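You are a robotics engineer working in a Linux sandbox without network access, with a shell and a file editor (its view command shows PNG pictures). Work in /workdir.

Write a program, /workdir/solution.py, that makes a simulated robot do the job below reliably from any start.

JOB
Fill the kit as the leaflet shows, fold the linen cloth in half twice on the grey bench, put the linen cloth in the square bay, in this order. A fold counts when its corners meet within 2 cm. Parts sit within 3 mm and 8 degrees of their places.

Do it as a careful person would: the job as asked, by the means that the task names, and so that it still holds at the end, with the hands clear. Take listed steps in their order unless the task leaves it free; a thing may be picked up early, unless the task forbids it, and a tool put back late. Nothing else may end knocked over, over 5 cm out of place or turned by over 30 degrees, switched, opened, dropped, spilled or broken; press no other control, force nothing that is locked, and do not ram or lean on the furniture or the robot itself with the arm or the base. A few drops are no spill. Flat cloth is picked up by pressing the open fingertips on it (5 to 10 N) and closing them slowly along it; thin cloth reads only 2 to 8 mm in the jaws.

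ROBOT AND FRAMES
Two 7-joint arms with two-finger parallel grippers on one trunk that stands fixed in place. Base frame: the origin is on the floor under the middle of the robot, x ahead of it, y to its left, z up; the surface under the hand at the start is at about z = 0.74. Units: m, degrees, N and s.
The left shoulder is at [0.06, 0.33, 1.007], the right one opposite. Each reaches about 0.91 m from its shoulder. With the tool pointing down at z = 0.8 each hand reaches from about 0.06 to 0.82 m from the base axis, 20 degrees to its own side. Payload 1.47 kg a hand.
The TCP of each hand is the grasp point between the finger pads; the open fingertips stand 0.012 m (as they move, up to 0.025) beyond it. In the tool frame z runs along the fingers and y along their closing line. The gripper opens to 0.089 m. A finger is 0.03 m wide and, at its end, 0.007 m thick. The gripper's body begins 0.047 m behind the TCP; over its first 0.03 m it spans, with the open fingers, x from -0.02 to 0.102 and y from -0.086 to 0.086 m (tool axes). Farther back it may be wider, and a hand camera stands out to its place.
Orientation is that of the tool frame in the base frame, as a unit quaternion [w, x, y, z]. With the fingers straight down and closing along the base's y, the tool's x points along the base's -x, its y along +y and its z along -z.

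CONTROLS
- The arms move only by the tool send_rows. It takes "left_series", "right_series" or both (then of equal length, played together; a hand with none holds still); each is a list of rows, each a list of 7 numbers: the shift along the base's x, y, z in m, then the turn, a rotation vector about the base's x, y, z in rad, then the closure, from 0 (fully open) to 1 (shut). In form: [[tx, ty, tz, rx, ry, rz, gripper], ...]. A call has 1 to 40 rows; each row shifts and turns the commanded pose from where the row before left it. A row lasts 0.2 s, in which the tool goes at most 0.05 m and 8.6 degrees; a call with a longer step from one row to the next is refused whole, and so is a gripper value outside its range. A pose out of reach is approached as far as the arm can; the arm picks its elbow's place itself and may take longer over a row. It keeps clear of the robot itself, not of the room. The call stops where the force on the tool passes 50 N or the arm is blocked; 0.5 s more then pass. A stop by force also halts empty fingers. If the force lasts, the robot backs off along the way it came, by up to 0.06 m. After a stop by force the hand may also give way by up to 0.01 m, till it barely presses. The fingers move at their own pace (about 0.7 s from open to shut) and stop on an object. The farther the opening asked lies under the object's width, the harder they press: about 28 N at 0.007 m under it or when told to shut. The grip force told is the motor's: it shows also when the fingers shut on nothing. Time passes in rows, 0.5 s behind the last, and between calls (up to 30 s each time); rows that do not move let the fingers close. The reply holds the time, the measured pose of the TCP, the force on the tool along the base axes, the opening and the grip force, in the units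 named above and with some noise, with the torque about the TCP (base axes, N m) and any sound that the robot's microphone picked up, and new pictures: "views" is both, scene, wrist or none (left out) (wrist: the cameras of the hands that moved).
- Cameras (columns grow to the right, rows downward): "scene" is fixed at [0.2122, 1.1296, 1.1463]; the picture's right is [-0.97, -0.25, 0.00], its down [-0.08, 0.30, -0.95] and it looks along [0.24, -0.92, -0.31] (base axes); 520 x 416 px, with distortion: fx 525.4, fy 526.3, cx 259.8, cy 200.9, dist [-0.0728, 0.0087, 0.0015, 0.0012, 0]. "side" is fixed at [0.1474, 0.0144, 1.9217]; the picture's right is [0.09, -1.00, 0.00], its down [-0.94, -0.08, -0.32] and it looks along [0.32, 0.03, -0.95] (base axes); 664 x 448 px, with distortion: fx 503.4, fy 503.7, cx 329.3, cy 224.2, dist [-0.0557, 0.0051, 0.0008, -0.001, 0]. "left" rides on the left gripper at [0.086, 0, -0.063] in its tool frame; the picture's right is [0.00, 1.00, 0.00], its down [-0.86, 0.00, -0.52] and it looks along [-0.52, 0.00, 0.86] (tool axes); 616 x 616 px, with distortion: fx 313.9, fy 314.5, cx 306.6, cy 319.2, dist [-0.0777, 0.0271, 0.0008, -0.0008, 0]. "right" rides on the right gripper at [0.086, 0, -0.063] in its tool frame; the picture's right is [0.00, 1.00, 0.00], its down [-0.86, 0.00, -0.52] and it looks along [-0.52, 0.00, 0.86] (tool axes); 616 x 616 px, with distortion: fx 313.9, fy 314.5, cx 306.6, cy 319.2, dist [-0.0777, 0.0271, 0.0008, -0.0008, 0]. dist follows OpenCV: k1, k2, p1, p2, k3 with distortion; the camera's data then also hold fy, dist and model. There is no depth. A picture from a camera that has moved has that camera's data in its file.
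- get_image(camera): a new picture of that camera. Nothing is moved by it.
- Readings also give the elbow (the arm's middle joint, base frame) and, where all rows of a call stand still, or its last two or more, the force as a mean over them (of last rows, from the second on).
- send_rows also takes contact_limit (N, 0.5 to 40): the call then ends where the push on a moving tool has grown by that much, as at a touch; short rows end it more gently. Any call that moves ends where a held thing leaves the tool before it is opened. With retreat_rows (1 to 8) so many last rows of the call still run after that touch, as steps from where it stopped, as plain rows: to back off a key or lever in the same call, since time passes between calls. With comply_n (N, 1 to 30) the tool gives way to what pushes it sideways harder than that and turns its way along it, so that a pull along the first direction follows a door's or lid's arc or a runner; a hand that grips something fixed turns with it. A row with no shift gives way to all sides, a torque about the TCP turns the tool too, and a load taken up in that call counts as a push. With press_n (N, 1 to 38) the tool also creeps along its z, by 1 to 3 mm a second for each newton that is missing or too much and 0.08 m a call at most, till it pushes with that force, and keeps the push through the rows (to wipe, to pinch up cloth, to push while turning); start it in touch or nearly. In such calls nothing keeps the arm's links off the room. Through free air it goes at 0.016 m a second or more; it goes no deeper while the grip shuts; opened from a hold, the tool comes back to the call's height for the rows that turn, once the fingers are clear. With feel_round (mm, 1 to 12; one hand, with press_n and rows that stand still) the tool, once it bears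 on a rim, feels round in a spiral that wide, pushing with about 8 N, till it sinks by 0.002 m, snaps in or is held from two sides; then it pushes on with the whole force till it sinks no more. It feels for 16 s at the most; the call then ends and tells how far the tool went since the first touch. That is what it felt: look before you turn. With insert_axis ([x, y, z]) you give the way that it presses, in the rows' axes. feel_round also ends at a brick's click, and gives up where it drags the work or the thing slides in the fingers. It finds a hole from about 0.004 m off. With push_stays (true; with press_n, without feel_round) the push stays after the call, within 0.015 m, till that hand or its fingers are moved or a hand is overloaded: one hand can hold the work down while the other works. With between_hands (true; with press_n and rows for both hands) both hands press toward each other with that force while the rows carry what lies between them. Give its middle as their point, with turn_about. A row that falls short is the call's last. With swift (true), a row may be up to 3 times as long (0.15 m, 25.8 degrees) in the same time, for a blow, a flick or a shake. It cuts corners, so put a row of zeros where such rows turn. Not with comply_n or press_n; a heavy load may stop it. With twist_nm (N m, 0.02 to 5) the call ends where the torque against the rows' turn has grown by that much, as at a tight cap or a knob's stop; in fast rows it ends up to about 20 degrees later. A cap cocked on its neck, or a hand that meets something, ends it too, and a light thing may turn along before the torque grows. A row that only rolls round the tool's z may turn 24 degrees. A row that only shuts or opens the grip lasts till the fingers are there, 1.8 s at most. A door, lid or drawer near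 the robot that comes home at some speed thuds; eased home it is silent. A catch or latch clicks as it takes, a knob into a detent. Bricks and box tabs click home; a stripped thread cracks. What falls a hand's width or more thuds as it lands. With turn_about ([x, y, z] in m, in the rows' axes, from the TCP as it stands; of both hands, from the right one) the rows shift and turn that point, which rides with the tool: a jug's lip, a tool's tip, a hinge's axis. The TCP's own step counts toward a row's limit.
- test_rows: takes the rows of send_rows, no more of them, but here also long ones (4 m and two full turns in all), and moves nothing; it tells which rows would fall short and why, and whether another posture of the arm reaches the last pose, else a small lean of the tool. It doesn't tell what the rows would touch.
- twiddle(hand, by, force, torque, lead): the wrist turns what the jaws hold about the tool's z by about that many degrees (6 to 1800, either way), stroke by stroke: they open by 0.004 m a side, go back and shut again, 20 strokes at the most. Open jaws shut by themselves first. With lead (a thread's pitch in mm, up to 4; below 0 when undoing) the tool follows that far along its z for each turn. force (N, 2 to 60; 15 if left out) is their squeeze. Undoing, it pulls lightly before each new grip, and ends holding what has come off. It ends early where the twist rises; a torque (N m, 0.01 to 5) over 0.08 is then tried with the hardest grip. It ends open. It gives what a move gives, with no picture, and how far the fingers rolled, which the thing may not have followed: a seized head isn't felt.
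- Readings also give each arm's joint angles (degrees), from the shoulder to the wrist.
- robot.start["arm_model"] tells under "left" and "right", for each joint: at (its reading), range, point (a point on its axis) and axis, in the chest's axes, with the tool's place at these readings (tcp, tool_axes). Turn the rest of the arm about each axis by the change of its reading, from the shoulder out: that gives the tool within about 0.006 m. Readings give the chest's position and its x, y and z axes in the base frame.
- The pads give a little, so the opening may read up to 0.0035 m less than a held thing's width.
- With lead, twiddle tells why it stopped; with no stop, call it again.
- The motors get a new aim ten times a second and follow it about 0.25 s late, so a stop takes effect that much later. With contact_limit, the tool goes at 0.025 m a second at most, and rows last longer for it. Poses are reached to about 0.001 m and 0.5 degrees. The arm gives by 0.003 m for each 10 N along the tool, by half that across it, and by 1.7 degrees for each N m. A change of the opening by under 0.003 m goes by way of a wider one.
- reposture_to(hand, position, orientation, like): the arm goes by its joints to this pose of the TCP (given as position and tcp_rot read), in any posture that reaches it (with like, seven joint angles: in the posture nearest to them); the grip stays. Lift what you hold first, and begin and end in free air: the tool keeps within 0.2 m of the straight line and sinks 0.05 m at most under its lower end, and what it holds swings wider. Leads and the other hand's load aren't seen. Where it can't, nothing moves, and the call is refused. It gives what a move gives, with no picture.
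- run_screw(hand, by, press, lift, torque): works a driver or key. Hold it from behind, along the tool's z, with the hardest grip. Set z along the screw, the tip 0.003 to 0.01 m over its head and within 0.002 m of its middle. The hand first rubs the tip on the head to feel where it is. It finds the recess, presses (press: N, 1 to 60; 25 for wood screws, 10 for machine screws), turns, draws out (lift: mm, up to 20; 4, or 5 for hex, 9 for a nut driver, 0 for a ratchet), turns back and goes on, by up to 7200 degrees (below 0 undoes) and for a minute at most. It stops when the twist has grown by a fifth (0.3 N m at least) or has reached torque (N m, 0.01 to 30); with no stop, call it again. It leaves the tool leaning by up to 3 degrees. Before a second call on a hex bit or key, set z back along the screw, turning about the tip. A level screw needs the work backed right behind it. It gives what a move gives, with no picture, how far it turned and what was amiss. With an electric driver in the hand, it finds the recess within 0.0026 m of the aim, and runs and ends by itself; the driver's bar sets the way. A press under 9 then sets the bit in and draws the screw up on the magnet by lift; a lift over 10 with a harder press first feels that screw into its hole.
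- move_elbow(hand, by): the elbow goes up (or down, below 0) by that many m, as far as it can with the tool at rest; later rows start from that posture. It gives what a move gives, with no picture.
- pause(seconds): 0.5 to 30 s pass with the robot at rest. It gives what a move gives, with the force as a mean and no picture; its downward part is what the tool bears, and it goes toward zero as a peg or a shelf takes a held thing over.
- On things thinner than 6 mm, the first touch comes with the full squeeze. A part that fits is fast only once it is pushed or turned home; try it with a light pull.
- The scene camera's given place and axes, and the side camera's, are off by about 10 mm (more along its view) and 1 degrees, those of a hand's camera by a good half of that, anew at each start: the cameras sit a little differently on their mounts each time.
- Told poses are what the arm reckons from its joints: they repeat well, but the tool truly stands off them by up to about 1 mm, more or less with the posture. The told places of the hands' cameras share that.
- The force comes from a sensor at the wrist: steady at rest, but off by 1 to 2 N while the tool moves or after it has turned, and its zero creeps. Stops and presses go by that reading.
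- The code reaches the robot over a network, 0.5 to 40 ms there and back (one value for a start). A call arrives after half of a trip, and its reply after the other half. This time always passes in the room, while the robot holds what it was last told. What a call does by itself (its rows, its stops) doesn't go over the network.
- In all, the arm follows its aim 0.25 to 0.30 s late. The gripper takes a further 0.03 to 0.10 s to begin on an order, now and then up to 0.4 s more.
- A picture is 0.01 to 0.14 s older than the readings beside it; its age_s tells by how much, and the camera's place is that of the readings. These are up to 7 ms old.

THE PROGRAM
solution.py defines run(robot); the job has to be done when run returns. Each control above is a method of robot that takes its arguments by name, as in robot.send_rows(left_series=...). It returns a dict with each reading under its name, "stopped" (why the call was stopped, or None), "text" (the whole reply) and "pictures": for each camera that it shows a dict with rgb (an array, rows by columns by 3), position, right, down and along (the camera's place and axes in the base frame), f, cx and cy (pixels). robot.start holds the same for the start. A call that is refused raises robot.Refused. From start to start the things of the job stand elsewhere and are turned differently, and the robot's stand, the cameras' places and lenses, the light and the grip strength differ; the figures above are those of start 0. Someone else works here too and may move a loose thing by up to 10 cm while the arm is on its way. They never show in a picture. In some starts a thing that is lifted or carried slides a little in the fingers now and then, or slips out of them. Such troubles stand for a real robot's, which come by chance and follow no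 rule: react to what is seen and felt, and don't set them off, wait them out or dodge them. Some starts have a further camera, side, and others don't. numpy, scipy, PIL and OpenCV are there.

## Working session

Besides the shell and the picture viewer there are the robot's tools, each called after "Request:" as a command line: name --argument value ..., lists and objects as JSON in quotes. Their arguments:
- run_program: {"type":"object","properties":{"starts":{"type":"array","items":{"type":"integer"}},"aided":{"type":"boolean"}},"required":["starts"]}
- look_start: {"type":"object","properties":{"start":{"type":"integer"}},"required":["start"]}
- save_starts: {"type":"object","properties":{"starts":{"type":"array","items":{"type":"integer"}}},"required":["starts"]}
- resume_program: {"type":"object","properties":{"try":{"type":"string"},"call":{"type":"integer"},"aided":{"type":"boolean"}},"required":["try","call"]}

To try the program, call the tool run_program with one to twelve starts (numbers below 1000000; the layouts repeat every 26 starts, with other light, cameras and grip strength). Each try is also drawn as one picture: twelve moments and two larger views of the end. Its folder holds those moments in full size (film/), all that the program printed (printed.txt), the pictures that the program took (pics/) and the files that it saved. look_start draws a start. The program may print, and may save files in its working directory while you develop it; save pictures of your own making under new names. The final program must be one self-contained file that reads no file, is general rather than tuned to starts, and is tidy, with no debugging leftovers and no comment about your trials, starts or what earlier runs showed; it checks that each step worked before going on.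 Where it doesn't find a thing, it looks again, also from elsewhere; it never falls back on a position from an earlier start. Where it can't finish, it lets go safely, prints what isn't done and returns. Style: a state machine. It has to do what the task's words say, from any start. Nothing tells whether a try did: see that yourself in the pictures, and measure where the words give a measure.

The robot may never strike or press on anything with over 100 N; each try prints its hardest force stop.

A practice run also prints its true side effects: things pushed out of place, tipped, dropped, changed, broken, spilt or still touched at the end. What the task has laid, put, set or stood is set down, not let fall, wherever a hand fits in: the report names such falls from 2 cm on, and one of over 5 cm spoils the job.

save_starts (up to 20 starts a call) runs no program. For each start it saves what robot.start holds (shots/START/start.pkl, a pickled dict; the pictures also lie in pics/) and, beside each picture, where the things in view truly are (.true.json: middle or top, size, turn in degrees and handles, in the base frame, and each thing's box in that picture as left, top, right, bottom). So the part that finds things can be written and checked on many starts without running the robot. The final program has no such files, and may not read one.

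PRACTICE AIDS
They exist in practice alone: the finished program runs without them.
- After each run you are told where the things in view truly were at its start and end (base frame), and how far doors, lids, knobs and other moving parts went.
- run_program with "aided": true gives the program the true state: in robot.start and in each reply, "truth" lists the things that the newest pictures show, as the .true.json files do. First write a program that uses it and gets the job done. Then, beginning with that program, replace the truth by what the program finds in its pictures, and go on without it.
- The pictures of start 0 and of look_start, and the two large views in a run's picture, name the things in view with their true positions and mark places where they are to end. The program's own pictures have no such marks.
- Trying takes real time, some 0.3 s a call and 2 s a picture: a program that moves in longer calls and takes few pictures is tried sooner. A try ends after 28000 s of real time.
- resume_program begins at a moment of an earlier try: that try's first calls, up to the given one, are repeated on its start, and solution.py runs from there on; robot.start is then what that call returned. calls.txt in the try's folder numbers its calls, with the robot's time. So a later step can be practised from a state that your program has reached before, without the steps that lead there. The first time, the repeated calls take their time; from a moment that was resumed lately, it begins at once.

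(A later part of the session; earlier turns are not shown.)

Request:
run_program --starts '[100,101,102,103,104,105,106,107,108,109]'

```text
start 100: the program ran to its end; ended at 817 s after 445 calls; force stops 0; side effects: none; picture: runs/124_start100/film.png
truly, at the start (base frame, m): green gel jar middle [0.453, 0.238, 0.766], turned -126.0 degrees; blue gel jar middle [0.39, 0.237, 0.766], turned -49.0 degrees; pink gel jar middle [0.541, 0.388, 0.754], turned -39.0 degrees; purple gel jar middle [0.476, 0.293, 0.766], turned -90.0 degrees; beige gel jar middle [0.464, 0.349, 0.754], turned -52.0 degrees; ring mould middle [0.596, 0.295, 0.763], turned 129.0 degrees; mixing beaker middle [0.396, 0.378, 0.76], turned 101.0 degrees; gloss bottle middle [0.715, 0.283, 0.791], turned -176.0 degrees; yellow tint bottle middle [0.417, 0.153, 0.787], turned -138.0 degrees; red tint bottle middle [0.66, 0.291, 0.787], turned -157.0 degrees; small resin bottle middle [0.352, 0.327, 0.787], turned -110.0 degrees; linen cloth middle [0.533, -0.406, 0.756], its own corners [[0.617, -0.468, 0.741], [0.558, -0.398, 0.741], [0.45, -0.349, 0.741], [0.418, -0.462, 0.741]], 30% lying open; grey bench top [0.735, 0.055, 0.74], turned -90.0 degrees; square bay top [0.512, -0.156, 0.757], turned -90.0 degrees; class kit middle [0.512, -0.073, 0.762], turned -90.0 degrees; kit board middle [0.63, 0.025, 0.75], turned -90.0 degrees
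truly, at the end (base frame, m): green gel jar middle [0.486, -0.036, 0.774], turned -126.0 degrees; blue gel jar middle [0.539, -0.036, 0.774], turned -49.0 degrees; pink gel jar middle [0.486, 0.073, 0.774], turned -84.0 degrees; purple gel jar middle [0.54, 0.073, 0.774], turned -60.0 degrees; beige gel jar middle [0.486, 0.019, 0.774], turned -97.0 degrees; ring mould middle [0.431, -0.036, 0.771], turned 99.0 degrees; mixing beaker middle [0.431, 0.072, 0.78], turned 48.0 degrees; gloss bottle middle [0.539, 0.018, 0.799], turned 109.0 degrees; yellow tint bottle middle [0.594, -0.036, 0.795], turned -138.0 degrees; red tint bottle middle [0.593, 0.072, 0.795], turned 143.0 degrees; small resin bottle middle [0.593, 0.018, 0.807], turned -155.0 degrees; linen cloth middle [0.509, -0.18, 0.761], its own corners [[0.443, -0.243, 0.758], [0.447, -0.242, 0.759], [0.442, -0.244, 0.76], [0.442, -0.237, 0.769]], 24% lying open; grey bench top [0.735, 0.055, 0.74], turned -90.0 degrees; square bay top [0.512, -0.155, 0.757], turned -90.0 degrees; folded green t-shirt middle [0.499, 0.707, 0.771], turned -89.0 degrees; folded green t-shirt middle [0.508, 0.712, 0.75], turned -91.0 degrees

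start 101: the program ran to its end; ended at 837 s after 456 calls; force stops 0; side effects: none; picture: runs/124_start101/film.png
truly, at the start (base frame, m): green gel jar middle [0.278, 0.51, 0.754], turned -160.0 degrees; blue gel jar middle [0.218, 0.509, 0.754], turned -81.0 degrees; pink gel jar middle [0.35, 0.517, 0.754], turned 175.0 degrees; purple gel jar middle [0.481, 0.406, 0.766], turned 143.0 degrees; beige gel jar middle [0.415, 0.363, 0.766], turned -2.0 degrees; ring mould middle [0.228, 0.325, 0.763], turned 42.0 degrees; mixing beaker middle [0.37, 0.456, 0.772], turned -16.0 degrees; gloss bottle middle [0.255, 0.403, 0.791], turned -8.0 degrees; yellow tint bottle middle [0.531, 0.486, 0.775], turned 155.0 degrees; red tint bottle middle [0.518, 0.291, 0.787], turned 85.0 degrees; small resin bottle middle [0.447, 0.3, 0.799], turned 0.0 degrees; linen cloth middle [0.395, -0.286, 0.755], its own corners [[0.428, -0.405, 0.741], [0.409, -0.312, 0.74], [0.375, -0.195, 0.741], [0.277, -0.253, 0.741]], 27% lying open; grey bench top [0.585, 0.205, 0.74], turned -90.0 degrees; square bay top [0.362, -0.006, 0.757], turned -90.0 degrees; class kit middle [0.362, 0.077, 0.762], turned -90.0 degrees; folded green t-shirt middle [0.349, 0.857, 0.771], turned -89.0 degrees
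truly, at the end (base frame, m): green gel jar middle [0.335, 0.115, 0.774], turned 140.0 degrees; blue gel jar middle [0.389, 0.115, 0.774], turned -96.0 degrees; pink gel jar middle [0.335, 0.223, 0.774], turned 71.0 degrees; purple gel jar middle [0.389, 0.223, 0.774], turned 83.0 degrees; beige gel jar middle [0.335, 0.169, 0.774], turned -47.0 degrees; ring mould middle [0.281, 0.115, 0.771], turned 29.0 degrees; mixing beaker middle [0.282, 0.222, 0.78], turned -61.0 degrees; gloss bottle middle [0.389, 0.169, 0.799], turned -8.0 degrees; yellow tint bottle middle [0.444, 0.115, 0.795], turned 109.0 degrees; red tint bottle middle [0.444, 0.222, 0.795], turned 85.0 degrees; small resin bottle middle [0.444, 0.168, 0.807], turned -45.0 degrees; linen cloth middle [0.363, -0.03, 0.761], its own corners [[0.298, -0.094, 0.764], [0.303, -0.094, 0.757], [0.298, -0.094, 0.76], [0.299, -0.094, 0.763]], 24% lying open; grey bench top [0.585, 0.205, 0.74], turned -90.0 degrees; square bay top [0.362, -0.006, 0.757], turned -90.0 degrees; green t-shirt middle [0.609, 0.641, 0.775], its own corners (two of the hem, then the upper outer ends) [[0.529, 0.646, 0.742], [0.606, 0.665, 0.742], [0.626, 0.542, 0.741], [0.549, 0.713, 0.743]], the middle of its top edge [0.702, 0.589, 0.742], 18% lying open

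start 102: the program ran to its end; ended at 859 s after 480 calls; force stops 0; side effects: none; picture: runs/124_start102/film.png
truly, at the start (base frame, m): green gel jar middle [0.374, 0.458, 0.754], turned -81.0 degrees; blue gel jar middle [0.437, 0.47, 0.754], turned -135.0 degrees; pink gel jar middle [0.652, 0.25, 0.766], turned -22.0 degrees; purple gel jar middle [0.684, 0.372, 0.766], turned -4.0 degrees; beige gel jar middle [0.35, 0.2, 0.76], turned 80.0 degrees; ring mould middle [0.527, 0.267, 0.763], turned 109.0 degrees; mixing beaker middle [0.61, 0.467, 0.757], turned -7.0 degrees; gloss bottle middle [0.629, 0.379, 0.791], turned 171.0 degrees; yellow tint bottle middle [0.353, 0.363, 0.775], turned -29.0 degrees; red tint bottle middle [0.408, 0.28, 0.787], turned 52.0 degrees; small resin bottle middle [0.697, 0.451, 0.787], turned -162.0 degrees; linen cloth middle [0.574, -0.331, 0.76], its own corners [[0.648, -0.403, 0.741], [0.593, -0.336, 0.741], [0.523, -0.261, 0.741], [0.467, -0.365, 0.741]], 25% lying open; grey bench top [0.735, 0.155, 0.74], turned -90.0 degrees; square bay top [0.512, -0.056, 0.757], turned -90.0 degrees; class kit middle [0.512, 0.027, 0.762], turned -90.0 degrees; kit board middle [0.63, 0.125, 0.75], turned -90.0 degrees
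truly, at the end (base frame, m): green gel jar middle [0.484, 0.065, 0.774], turned -155.0 degrees; blue gel jar middle [0.538, 0.065, 0.774], turned -166.0 degrees; pink gel jar middle [0.485, 0.173, 0.774], turned -7.0 degrees; purple gel jar middle [0.539, 0.172, 0.774], turned 30.0 degrees; beige gel jar middle [0.484, 0.118, 0.774], turned 7.0 degrees; ring mould middle [0.43, 0.064, 0.771], turned 80.0 degrees; mixing beaker middle [0.431, 0.173, 0.78], turned -44.0 degrees; gloss bottle middle [0.539, 0.119, 0.799], turned 171.0 degrees; yellow tint bottle middle [0.593, 0.065, 0.795], turned -58.0 degrees; red tint bottle middle [0.593, 0.173, 0.795], turned 7.0 degrees; small resin bottle middle [0.593, 0.119, 0.807], turned 138.0 degrees; linen cloth middle [0.514, -0.08, 0.761], its own corners [[0.45, -0.142, 0.758], [0.453, -0.143, 0.759], [0.45, -0.143, 0.769], [0.455, -0.144, 0.772]], 25% lying open; grey bench top [0.735, 0.155, 0.74], turned -90.0 degrees; square bay top [0.512, -0.055, 0.757], turned -90.0 degrees; folded green t-shirt middle [0.499, 0.807, 0.771], turned -89.0 degrees
PICK_PART: the fingers missed the green gel jar

start 103: the program ran to its end; ended at 1055 s after 549 calls; force stops 0; side effects: none; picture: runs/124_start103/film.png
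truly, at the start (base frame, m): green gel jar middle [0.63, 0.354, 0.766], turned -18.0 degrees; blue gel jar middle [0.351, 0.388, 0.76], turned 112.0 degrees; pink gel jar middle [0.552, 0.357, 0.766], turned -22.0 degrees; purple gel jar middle [0.482, 0.493, 0.754], turned -11.0 degrees; beige gel jar middle [0.35, 0.454, 0.76], turned -9.0 degrees; ring mould middle [0.712, 0.464, 0.763], turned 16.0 degrees; mixing beaker middle [0.396, 0.541, 0.76], turned -64.0 degrees; gloss bottle middle [0.579, 0.495, 0.779], turned 13.0 degrees; yellow tint bottle middle [0.513, 0.54, 0.775], turned -87.0 degrees; red tint bottle middle [0.572, 0.409, 0.787], turned -150.0 degrees; small resin bottle middle [0.399, 0.295, 0.799], turned 54.0 degrees; linen cloth middle [0.569, -0.3, 0.756], its own corners [[0.658, -0.369, 0.741], [0.591, -0.298, 0.741], [0.492, -0.229, 0.741], [0.45, -0.331, 0.741]], 28% lying open; grey bench top [0.735, 0.205, 0.74], turned -90.0 degrees; square bay top [0.512, -0.006, 0.757], turned -90.0 degrees; class kit middle [0.512, 0.077, 0.762], turned -90.0 degrees; kit board middle [0.63, 0.175, 0.75], turned -90.0 degrees
truly, at the end (base frame, m): green gel jar middle [0.485, 0.114, 0.774], turned -33.0 degrees; blue gel jar middle [0.54, 0.115, 0.774], turned -18.0 degrees; pink gel jar middle [0.486, 0.222, 0.774], turned -68.0 degrees; purple gel jar middle [0.54, 0.222, 0.774], turned -71.0 degrees; beige gel jar middle [0.486, 0.168, 0.774], turned -144.0 degrees; ring mould middle [0.431, 0.114, 0.771], turned 2.0 degrees; mixing beaker middle [0.432, 0.222, 0.78], turned -111.0 degrees; gloss bottle middle [0.54, 0.168, 0.799], turned -2.0 degrees; yellow tint bottle middle [0.593, 0.115, 0.795], turned -132.0 degrees; red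 tint bottle middle [0.594, 0.222, 0.795], turned 119.0 degrees; small resin bottle middle [0.594, 0.167, 0.807], turned 9.0 degrees; linen cloth middle [0.509, -0.028, 0.762], its own corners [[0.442, -0.091, 0.758], [0.444, -0.087, 0.759], [0.445, -0.094, 0.763], [0.47, -0.078, 0.78]], 26% lying open; square bay top [0.512, -0.006, 0.757], turned -90.0 degrees

start 104: the program ran to its end; ended at 774 s after 430 calls; force stops 0; side effects: none; picture: runs/124_start104/film.png
truly, at the start (base frame, m): green gel jar middle [0.432, 0.355, 0.766], turned -100.0 degrees; blue gel jar middle [0.445, 0.298, 0.766], turned 0.0 degrees; pink gel jar middle [0.364, 0.533, 0.754], turned -78.0 degrees; purple gel jar middle [0.515, 0.377, 0.766], turned 95.0 degrees; beige gel jar middle [0.505, 0.295, 0.766], turned 107.0 degrees; ring mould middle [0.427, 0.523, 0.751], turned 147.0 degrees; mixing beaker middle [0.626, 0.405, 0.772], turned 27.0 degrees; gloss bottle middle [0.385, 0.438, 0.791], turned 125.0 degrees; yellow tint bottle middle [0.377, 0.35, 0.787], turned -49.0 degrees; red tint bottle middle [0.666, 0.339, 0.787], turned 37.0 degrees; small resin bottle middle [0.588, 0.497, 0.787], turned 167.0 degrees; linen cloth middle [0.571, -0.324, 0.76], its own corners [[0.644, -0.424, 0.741], [0.592, -0.345, 0.741], [0.525, -0.253, 0.741], [0.463, -0.361, 0.741]], 25% lying open; grey bench top [0.735, 0.205, 0.74], turned -90.0 degrees; square bay top [0.512, -0.006, 0.757], turned -90.0 degrees; class kit middle [0.512, 0.077, 0.762], turned -90.0 degrees; kit board middle [0.63, 0.175, 0.75], turned -90.0 degrees
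truly, at the end (base frame, m): green gel jar middle [0.485, 0.115, 0.774], turned -114.0 degrees; blue gel jar middle [0.54, 0.115, 0.774], turned 30.0 degrees; pink gel jar middle [0.486, 0.223, 0.774], turned -153.0 degrees; purple gel jar middle [0.539, 0.223, 0.774], turned 50.0 degrees; beige gel jar middle [0.485, 0.169, 0.774], turned 61.0 degrees; ring mould middle [0.431, 0.115, 0.771], turned 87.0 degrees; mixing beaker middle [0.431, 0.223, 0.78], turned -2.0 degrees; gloss bottle middle [0.539, 0.169, 0.799], turned 110.0 degrees; yellow tint bottle middle [0.593, 0.115, 0.795], turned -95.0 degrees; red tint bottle middle [0.594, 0.223, 0.795], turned -83.0 degrees; small resin bottle middle [0.593, 0.17, 0.807], turned 108.0 degrees; linen cloth middle [0.513, -0.032, 0.763], its own corners [[0.445, -0.087, 0.758], [0.448, -0.087, 0.759], [0.445, -0.093, 0.76], [0.449, -0.093, 0.77]], 22% lying open; grey bench top [0.735, 0.205, 0.74], turned -90.0 degrees; square bay top [0.512, -0.005, 0.757], turned -90.0 degrees

start 105: the program ran to its end; ended at 1371 s after 667 calls; force stops 0; side effects: none; picture: runs/124_start105/film.png
truly, at the start (base frame, m): green gel jar middle [0.372, 0.578, 0.754], turned -56.0 degrees; blue gel jar middle [0.473, 0.486, 0.766], turned 29.0 degrees; pink gel jar middle [0.558, 0.46, 0.766], turned 113.0 degrees; purple gel jar middle [0.487, 0.593, 0.754], turned -105.0 degrees; beige gel jar middle [0.428, 0.582, 0.754], turned 170.0 degrees; ring mould middle [0.603, 0.355, 0.763], turned -152.0 degrees; mixing beaker middle [0.516, 0.394, 0.772], turned -8.0 degrees; gloss bottle middle [0.424, 0.376, 0.791], turned 116.0 degrees; yellow tint bottle middle [0.297, 0.356, 0.775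], turned 19.0 degrees; red tint bottle middle [0.611, 0.558, 0.751], turned -180.0 degrees; small resin bottle middle [0.668, 0.463, 0.799], turned 97.0 degrees; linen cloth middle [0.47, -0.246, 0.757], its own corners [[0.534, -0.333, 0.741], [0.493, -0.249, 0.741], [0.43, -0.173, 0.741], [0.359, -0.285, 0.741]], 26% lying open; grey bench top [0.685, 0.255, 0.74], turned -90.0 degrees; square bay top [0.462, 0.044, 0.757], turned -90.0 degrees; class kit middle [0.462, 0.127, 0.762], turned -90.0 degrees; kit board middle [0.58, 0.225, 0.75], turned -90.0 degrees
truly, at the end (base frame, m): green gel jar middle [0.434, 0.164, 0.774], turned -101.0 degrees; blue gel jar middle [0.489, 0.165, 0.774], turned -2.0 degrees; pink gel jar middle [0.434, 0.273, 0.774], turned 54.0 degrees; purple gel jar middle [0.488, 0.273, 0.774], turned 180.0 degrees; beige gel jar middle [0.434, 0.219, 0.774], turned 95.0 degrees; ring mould middle [0.38, 0.165, 0.771], turned 119.0 degrees; mixing beaker middle [0.381, 0.272, 0.78], turned -45.0 degrees; gloss bottle middle [0.489, 0.219, 0.799], turned 116.0 degrees; yellow tint bottle middle [0.543, 0.165, 0.795], turned 19.0 degrees; red tint bottle middle [0.542, 0.273, 0.795], turned 27.0 degrees; small resin bottle middle [0.542, 0.219, 0.807], turned -69.0 degrees; linen cloth middle [0.443, -0.157, 0.748], its own corners [[0.378, -0.034, 0.776], [0.398, -0.049, 0.794], [0.379, -0.286, 0.754], [0.376, -0.29, 0.741]], 47% lying open; grey bench top [0.685, 0.255, 0.74], turned -90.0 degrees; square bay top [0.462, 0.045, 0.757], turned -90.0 degrees
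OPEN_CLOTH: the cloth is taut between the hands
OPEN_CLOTH: the cloth is taut between the hands
OPEN_CLOTH: a pose was out of reach
Not done: the second fold, the cloth in the bay

start 106: the program ran to its end; ended at 457 s after 268 calls; force stops 0; side effects: none; picture: runs/124_start106/film.png
truly, at the start (base frame, m): green gel jar middle [0.2, 0.454, 0.76], turned 131.0 degrees; blue gel jar middle [0.199, 0.259, 0.76], turned 169.0 degrees; pink gel jar middle [0.48, 0.487, 0.76], turned -24.0 degrees; purple gel jar middle [0.326, 0.443, 0.766], turned -90.0 degrees; beige gel jar middle [0.392, 0.505, 0.754], turned -85.0 degrees; ring mould middle [0.366, 0.33, 0.763], turned -70.0 degrees; mixing beaker middle [0.383, 0.424, 0.772], turned 169.0 degrees; gloss bottle middle [0.295, 0.376, 0.791], turned 142.0 degrees; yellow tint bottle middle [0.297, 0.496, 0.775], turned 105.0 degrees; red tint bottle middle [0.521, 0.418, 0.787], turned 25.0 degrees; small resin bottle middle [0.468, 0.34, 0.799], turned 2.0 degrees; linen cloth middle [0.431, -0.292, 0.754], its own corners [[0.472, -0.403, 0.741], [0.442, -0.321, 0.741], [0.407, -0.197, 0.741], [0.318, -0.243, 0.741]], 27% lying open; grey bench top [0.585, 0.205, 0.74], turned -90.0 degrees; square bay top [0.362, -0.006, 0.757], turned -90.0 degrees; green t-shirt middle [0.609, 0.641, 0.775], its own corners (two of the hem, then the upper outer ends) [[0.529, 0.646, 0.742], [0.606, 0.664, 0.742], [0.627, 0.541, 0.741], [0.549, 0.713, 0.743]], the middle of its top edge [0.702, 0.588, 0.742], 18% lying open; class kit leaflet middle [0.644, 0.175, 0.885], turned -90.0 degrees
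truly, at the end (base frame, m): green gel jar middle [0.2, 0.454, 0.76], turned 131.0 degrees; blue gel jar middle [0.388, 0.114, 0.774], turned 111.0 degrees; pink gel jar middle [0.48, 0.487, 0.76], turned -24.0 degrees; purple gel jar middle [0.334, 0.222, 0.784], turned 171.0 degrees; beige gel jar middle [0.392, 0.505, 0.754], turned -85.0 degrees; ring mould middle [0.366, 0.33, 0.763], turned -70.0 degrees; mixing beaker middle [0.383, 0.424, 0.772], turned 170.0 degrees; gloss bottle middle [0.389, 0.168, 0.799], turned 142.0 degrees; yellow tint bottle middle [0.442, 0.114, 0.795], turned 0.0 degrees; red tint bottle middle [0.442, 0.221, 0.795], turned -50.0 degrees; small resin bottle middle [0.443, 0.168, 0.807], turned -43.0 degrees; linen cloth middle [0.431, -0.292, 0.754], its own corners [[0.472, -0.403, 0.741], [0.442, -0.321, 0.741], [0.407, -0.197, 0.741], [0.318, -0.243, 0.741]], 27% lying open; grey bench top [0.585, 0.205, 0.74], turned -90.0 degrees; square bay top [0.362, -0.006, 0.757], turned -90.0 degrees; kit board middle [0.48, 0.175, 0.75], turned -90.0 degrees; class kit leaflet middle [0.644, 0.175, 0.885], turned -90.0 degrees
PUT_PART: stopped in row 12 (left hand): the held thing left the tool; the commanded pose is now the measured one
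Not done: the purple gel jar in its pocket, the green gel jar in its pocket, the beige gel jar in its pocket, the pink gel jar in its pocket, the ring mould in its pocket, the mixing beaker in its pocket, the first fold, the second fold, the cloth in the bay

start 107: the program ran to its end; ended at 769 s after 435 calls; force stops 0; side effects: none; picture: runs/124_start107/film.png
truly, at the start (base frame, m): green gel jar middle [0.311, 0.324, 0.766], turned 144.0 degrees; blue gel jar middle [0.331, 0.238, 0.766], turned 96.0 degrees; pink gel jar middle [0.483, 0.316, 0.766], turned 51.0 degrees; purple gel jar middle [0.407, 0.348, 0.766], turned -18.0 degrees; beige gel jar middle [0.496, 0.244, 0.766], turned -16.0 degrees; ring mould middle [0.39, 0.219, 0.763], turned 73.0 degrees; mixing beaker middle [0.34, 0.441, 0.76], turned 170.0 degrees; gloss bottle middle [0.407, 0.296, 0.791], turned -19.0 degrees; yellow tint bottle middle [0.413, 0.409, 0.775], turned 42.0 degrees; red tint bottle middle [0.297, 0.393, 0.775], turned 82.0 degrees; small resin bottle middle [0.535, 0.36, 0.799], turned -96.0 degrees; linen cloth middle [0.424, -0.382, 0.754], its own corners [[0.455, -0.489, 0.741], [0.435, -0.408, 0.741], [0.386, -0.292, 0.741], [0.324, -0.336, 0.741]], 25% lying open; grey bench top [0.635, 0.105, 0.74], turned -90.0 degrees; square bay top [0.412, -0.106, 0.757], turned -90.0 degrees; class kit middle [0.412, -0.023, 0.762], turned -90.0 degrees; kit board middle [0.53, 0.075, 0.75], turned -90.0 degrees
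truly, at the end (base frame, m): green gel jar middle [0.385, 0.015, 0.774], turned 129.0 degrees; blue gel jar middle [0.439, 0.015, 0.774], turned 68.0 degrees; pink gel jar middle [0.385, 0.123, 0.774], turned 6.0 degrees; purple gel jar middle [0.439, 0.123, 0.774], turned -63.0 degrees; beige gel jar middle [0.385, 0.069, 0.774], turned -46.0 degrees; ring mould middle [0.331, 0.015, 0.771], turned 58.0 degrees; mixing beaker middle [0.331, 0.123, 0.78], turned 124.0 degrees; gloss bottle middle [0.438, 0.068, 0.799], turned 41.0 degrees; yellow tint bottle middle [0.493, 0.015, 0.795], turned -34.0 degrees; red tint bottle middle [0.492, 0.122, 0.795], turned 112.0 degrees; small resin bottle middle [0.493, 0.068, 0.807], turned -141.0 degrees; linen cloth middle [0.411, -0.127, 0.763], its own corners [[0.345, -0.184, 0.758], [0.347, -0.185, 0.758], [0.348, -0.188, 0.768], [0.349, -0.187, 0.769]], 23% lying open; grey bench top [0.635, 0.105, 0.74], turned -90.0 degrees; square bay top [0.411, -0.106, 0.757], turned -90.0 degrees; folded green t-shirt middle [0.4, 0.757, 0.771], turned -89.0 degrees; folded green t-shirt middle [0.408, 0.762, 0.75], turned -91.0 degrees
PICK_PART: the fingers missed the blue gel jar

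start 108: the program ran to its end; ended at 802 s after 451 calls; force stops 0; side effects: none; picture: runs/124_start108/film.png
truly, at the start (base frame, m): green gel jar middle [0.488, 0.495, 0.754], turned 161.0 degrees; blue gel jar middle [0.367, 0.322, 0.766], turned -136.0 degrees; pink gel jar middle [0.597, 0.496, 0.754], turned -155.0 degrees; purple gel jar middle [0.435, 0.438, 0.766], turned 123.0 degrees; beige gel jar middle [0.462, 0.369, 0.766], turned 162.0 degrees; ring mould middle [0.627, 0.311, 0.763], turned -138.0 degrees; mixing beaker middle [0.666, 0.437, 0.772], turned 3.0 degrees; gloss bottle middle [0.54, 0.433, 0.791], turned 71.0 degrees; yellow tint bottle middle [0.346, 0.399, 0.775], turned 170.0 degrees; red tint bottle middle [0.529, 0.314, 0.787], turned -19.0 degrees; small resin bottle middle [0.418, 0.503, 0.787], turned 74.0 degrees; linen cloth middle [0.631, -0.282, 0.755], its own corners [[0.645, -0.398, 0.741], [0.637, -0.297, 0.741], [0.605, -0.2, 0.741], [0.535, -0.225, 0.741]], 25% lying open; grey bench top [0.735, 0.205, 0.74], turned -90.0 degrees; square bay top [0.512, -0.006, 0.757], turned -90.0 degrees; class kit middle [0.512, 0.077, 0.762], turned -90.0 degrees; kit board middle [0.63, 0.175, 0.75], turned -90.0 degrees
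truly, at the end (base frame, m): green gel jar middle [0.485, 0.115, 0.774], turned 131.0 degrees; blue gel jar middle [0.538, 0.115, 0.774], turned -152.0 degrees; pink gel jar middle [0.484, 0.223, 0.774], turned 146.0 degrees; purple gel jar middle [0.538, 0.223, 0.774], turned 63.0 degrees; beige gel jar middle [0.485, 0.169, 0.774], turned 117.0 degrees; ring mould middle [0.431, 0.115, 0.771], turned -169.0 degrees; mixing beaker middle [0.431, 0.223, 0.78], turned -26.0 degrees; gloss bottle middle [0.539, 0.169, 0.799], turned 56.0 degrees; yellow tint bottle middle [0.593, 0.115, 0.795], turned 138.0 degrees; red tint bottle middle [0.593, 0.223, 0.795], turned -82.0 degrees; small resin bottle middle [0.593, 0.169, 0.807], turned -1.0 degrees; linen cloth middle [0.514, -0.034, 0.764], its own corners [[0.444, -0.085, 0.758], [0.447, -0.084, 0.759], [0.447, -0.09, 0.76], [0.449, -0.091, 0.767]], 20% lying open; square bay top [0.512, -0.005, 0.757], turned -90.0 degrees

start 109: the program ran to its end; ended at 822 s after 457 calls; force stops 0; side effects: none; picture: runs/124_start109/film.png
truly, at the start (base frame, m): green gel jar middle [0.34, 0.569, 0.766], turned -100.0 degrees; blue gel jar middle [0.301, 0.469, 0.761], turned -118.0 degrees; pink gel jar middle [0.331, 0.402, 0.766], turned 57.0 degrees; purple gel jar middle [0.556, 0.465, 0.766], turned -104.0 degrees; beige gel jar middle [0.448, 0.637, 0.754], turned 119.0 degrees; ring mould middle [0.378, 0.632, 0.751], turned -176.0 degrees; mixing beaker middle [0.408, 0.515, 0.772], turned 124.0 degrees; gloss bottle middle [0.415, 0.438, 0.791], turned 23.0 degrees; yellow tint bottle middle [0.629, 0.548, 0.787], turned 125.0 degrees; red tint bottle middle [0.5,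 0.454, 0.787], turned 28.0 degrees; small resin bottle middle [0.587, 0.398, 0.799], turned 164.0 degrees; linen cloth middle [0.475, -0.222, 0.756], its own corners [[0.547, -0.303, 0.741], [0.5, -0.211, 0.74], [0.399, -0.146, 0.741], [0.361, -0.242, 0.741]], 27% lying open; grey bench top [0.685, 0.305, 0.74], turned -90.0 degrees; square bay top [0.462, 0.094, 0.757], turned -90.0 degrees; class kit middle [0.462, 0.177, 0.762], turned -90.0 degrees; kit board middle [0.58, 0.275, 0.75], turned -90.0 degrees
truly, at the end (base frame, m): green gel jar middle [0.435, 0.214, 0.774], turned -162.0 degrees; blue gel jar middle [0.489, 0.214, 0.774], turned 103.0 degrees; pink gel jar middle [0.435, 0.323, 0.774], turned -4.0 degrees; purple gel jar middle [0.489, 0.322, 0.774], turned -164.0 degrees; beige gel jar middle [0.434, 0.269, 0.774], turned 30.0 degrees; ring mould middle [0.38, 0.214, 0.771], turned 123.0 degrees; mixing beaker middle [0.381, 0.322, 0.78], turned 94.0 degrees; gloss bottle middle [0.489, 0.268, 0.799], turned 9.0 degrees; yellow tint bottle middle [0.543, 0.215, 0.795], turned 95.0 degrees; red tint bottle middle [0.543, 0.323, 0.795], turned -47.0 degrees; small resin bottle middle [0.543, 0.268, 0.807], turned 120.0 degrees; linen cloth middle [0.462, 0.075, 0.761], its own corners [[0.392, 0.014, 0.761], [0.394, 0.023, 0.758], [0.394, 0.012, 0.769], [0.393, 0.014, 0.764]], 25% lying open; grey bench top [0.685, 0.305, 0.74], turned -90.0 degrees; square bay top [0.462, 0.095, 0.757], turned -90.0 degrees; class kit middle [0.462, 0.178, 0.762], turned -90.0 degrees; kit board middle [0.58, 0.275, 0.75], turned -90.0 degrees
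PUT_PART: stopped in row 17 (left hand): the held thing left the tool; the commanded pose is now the measured one
```

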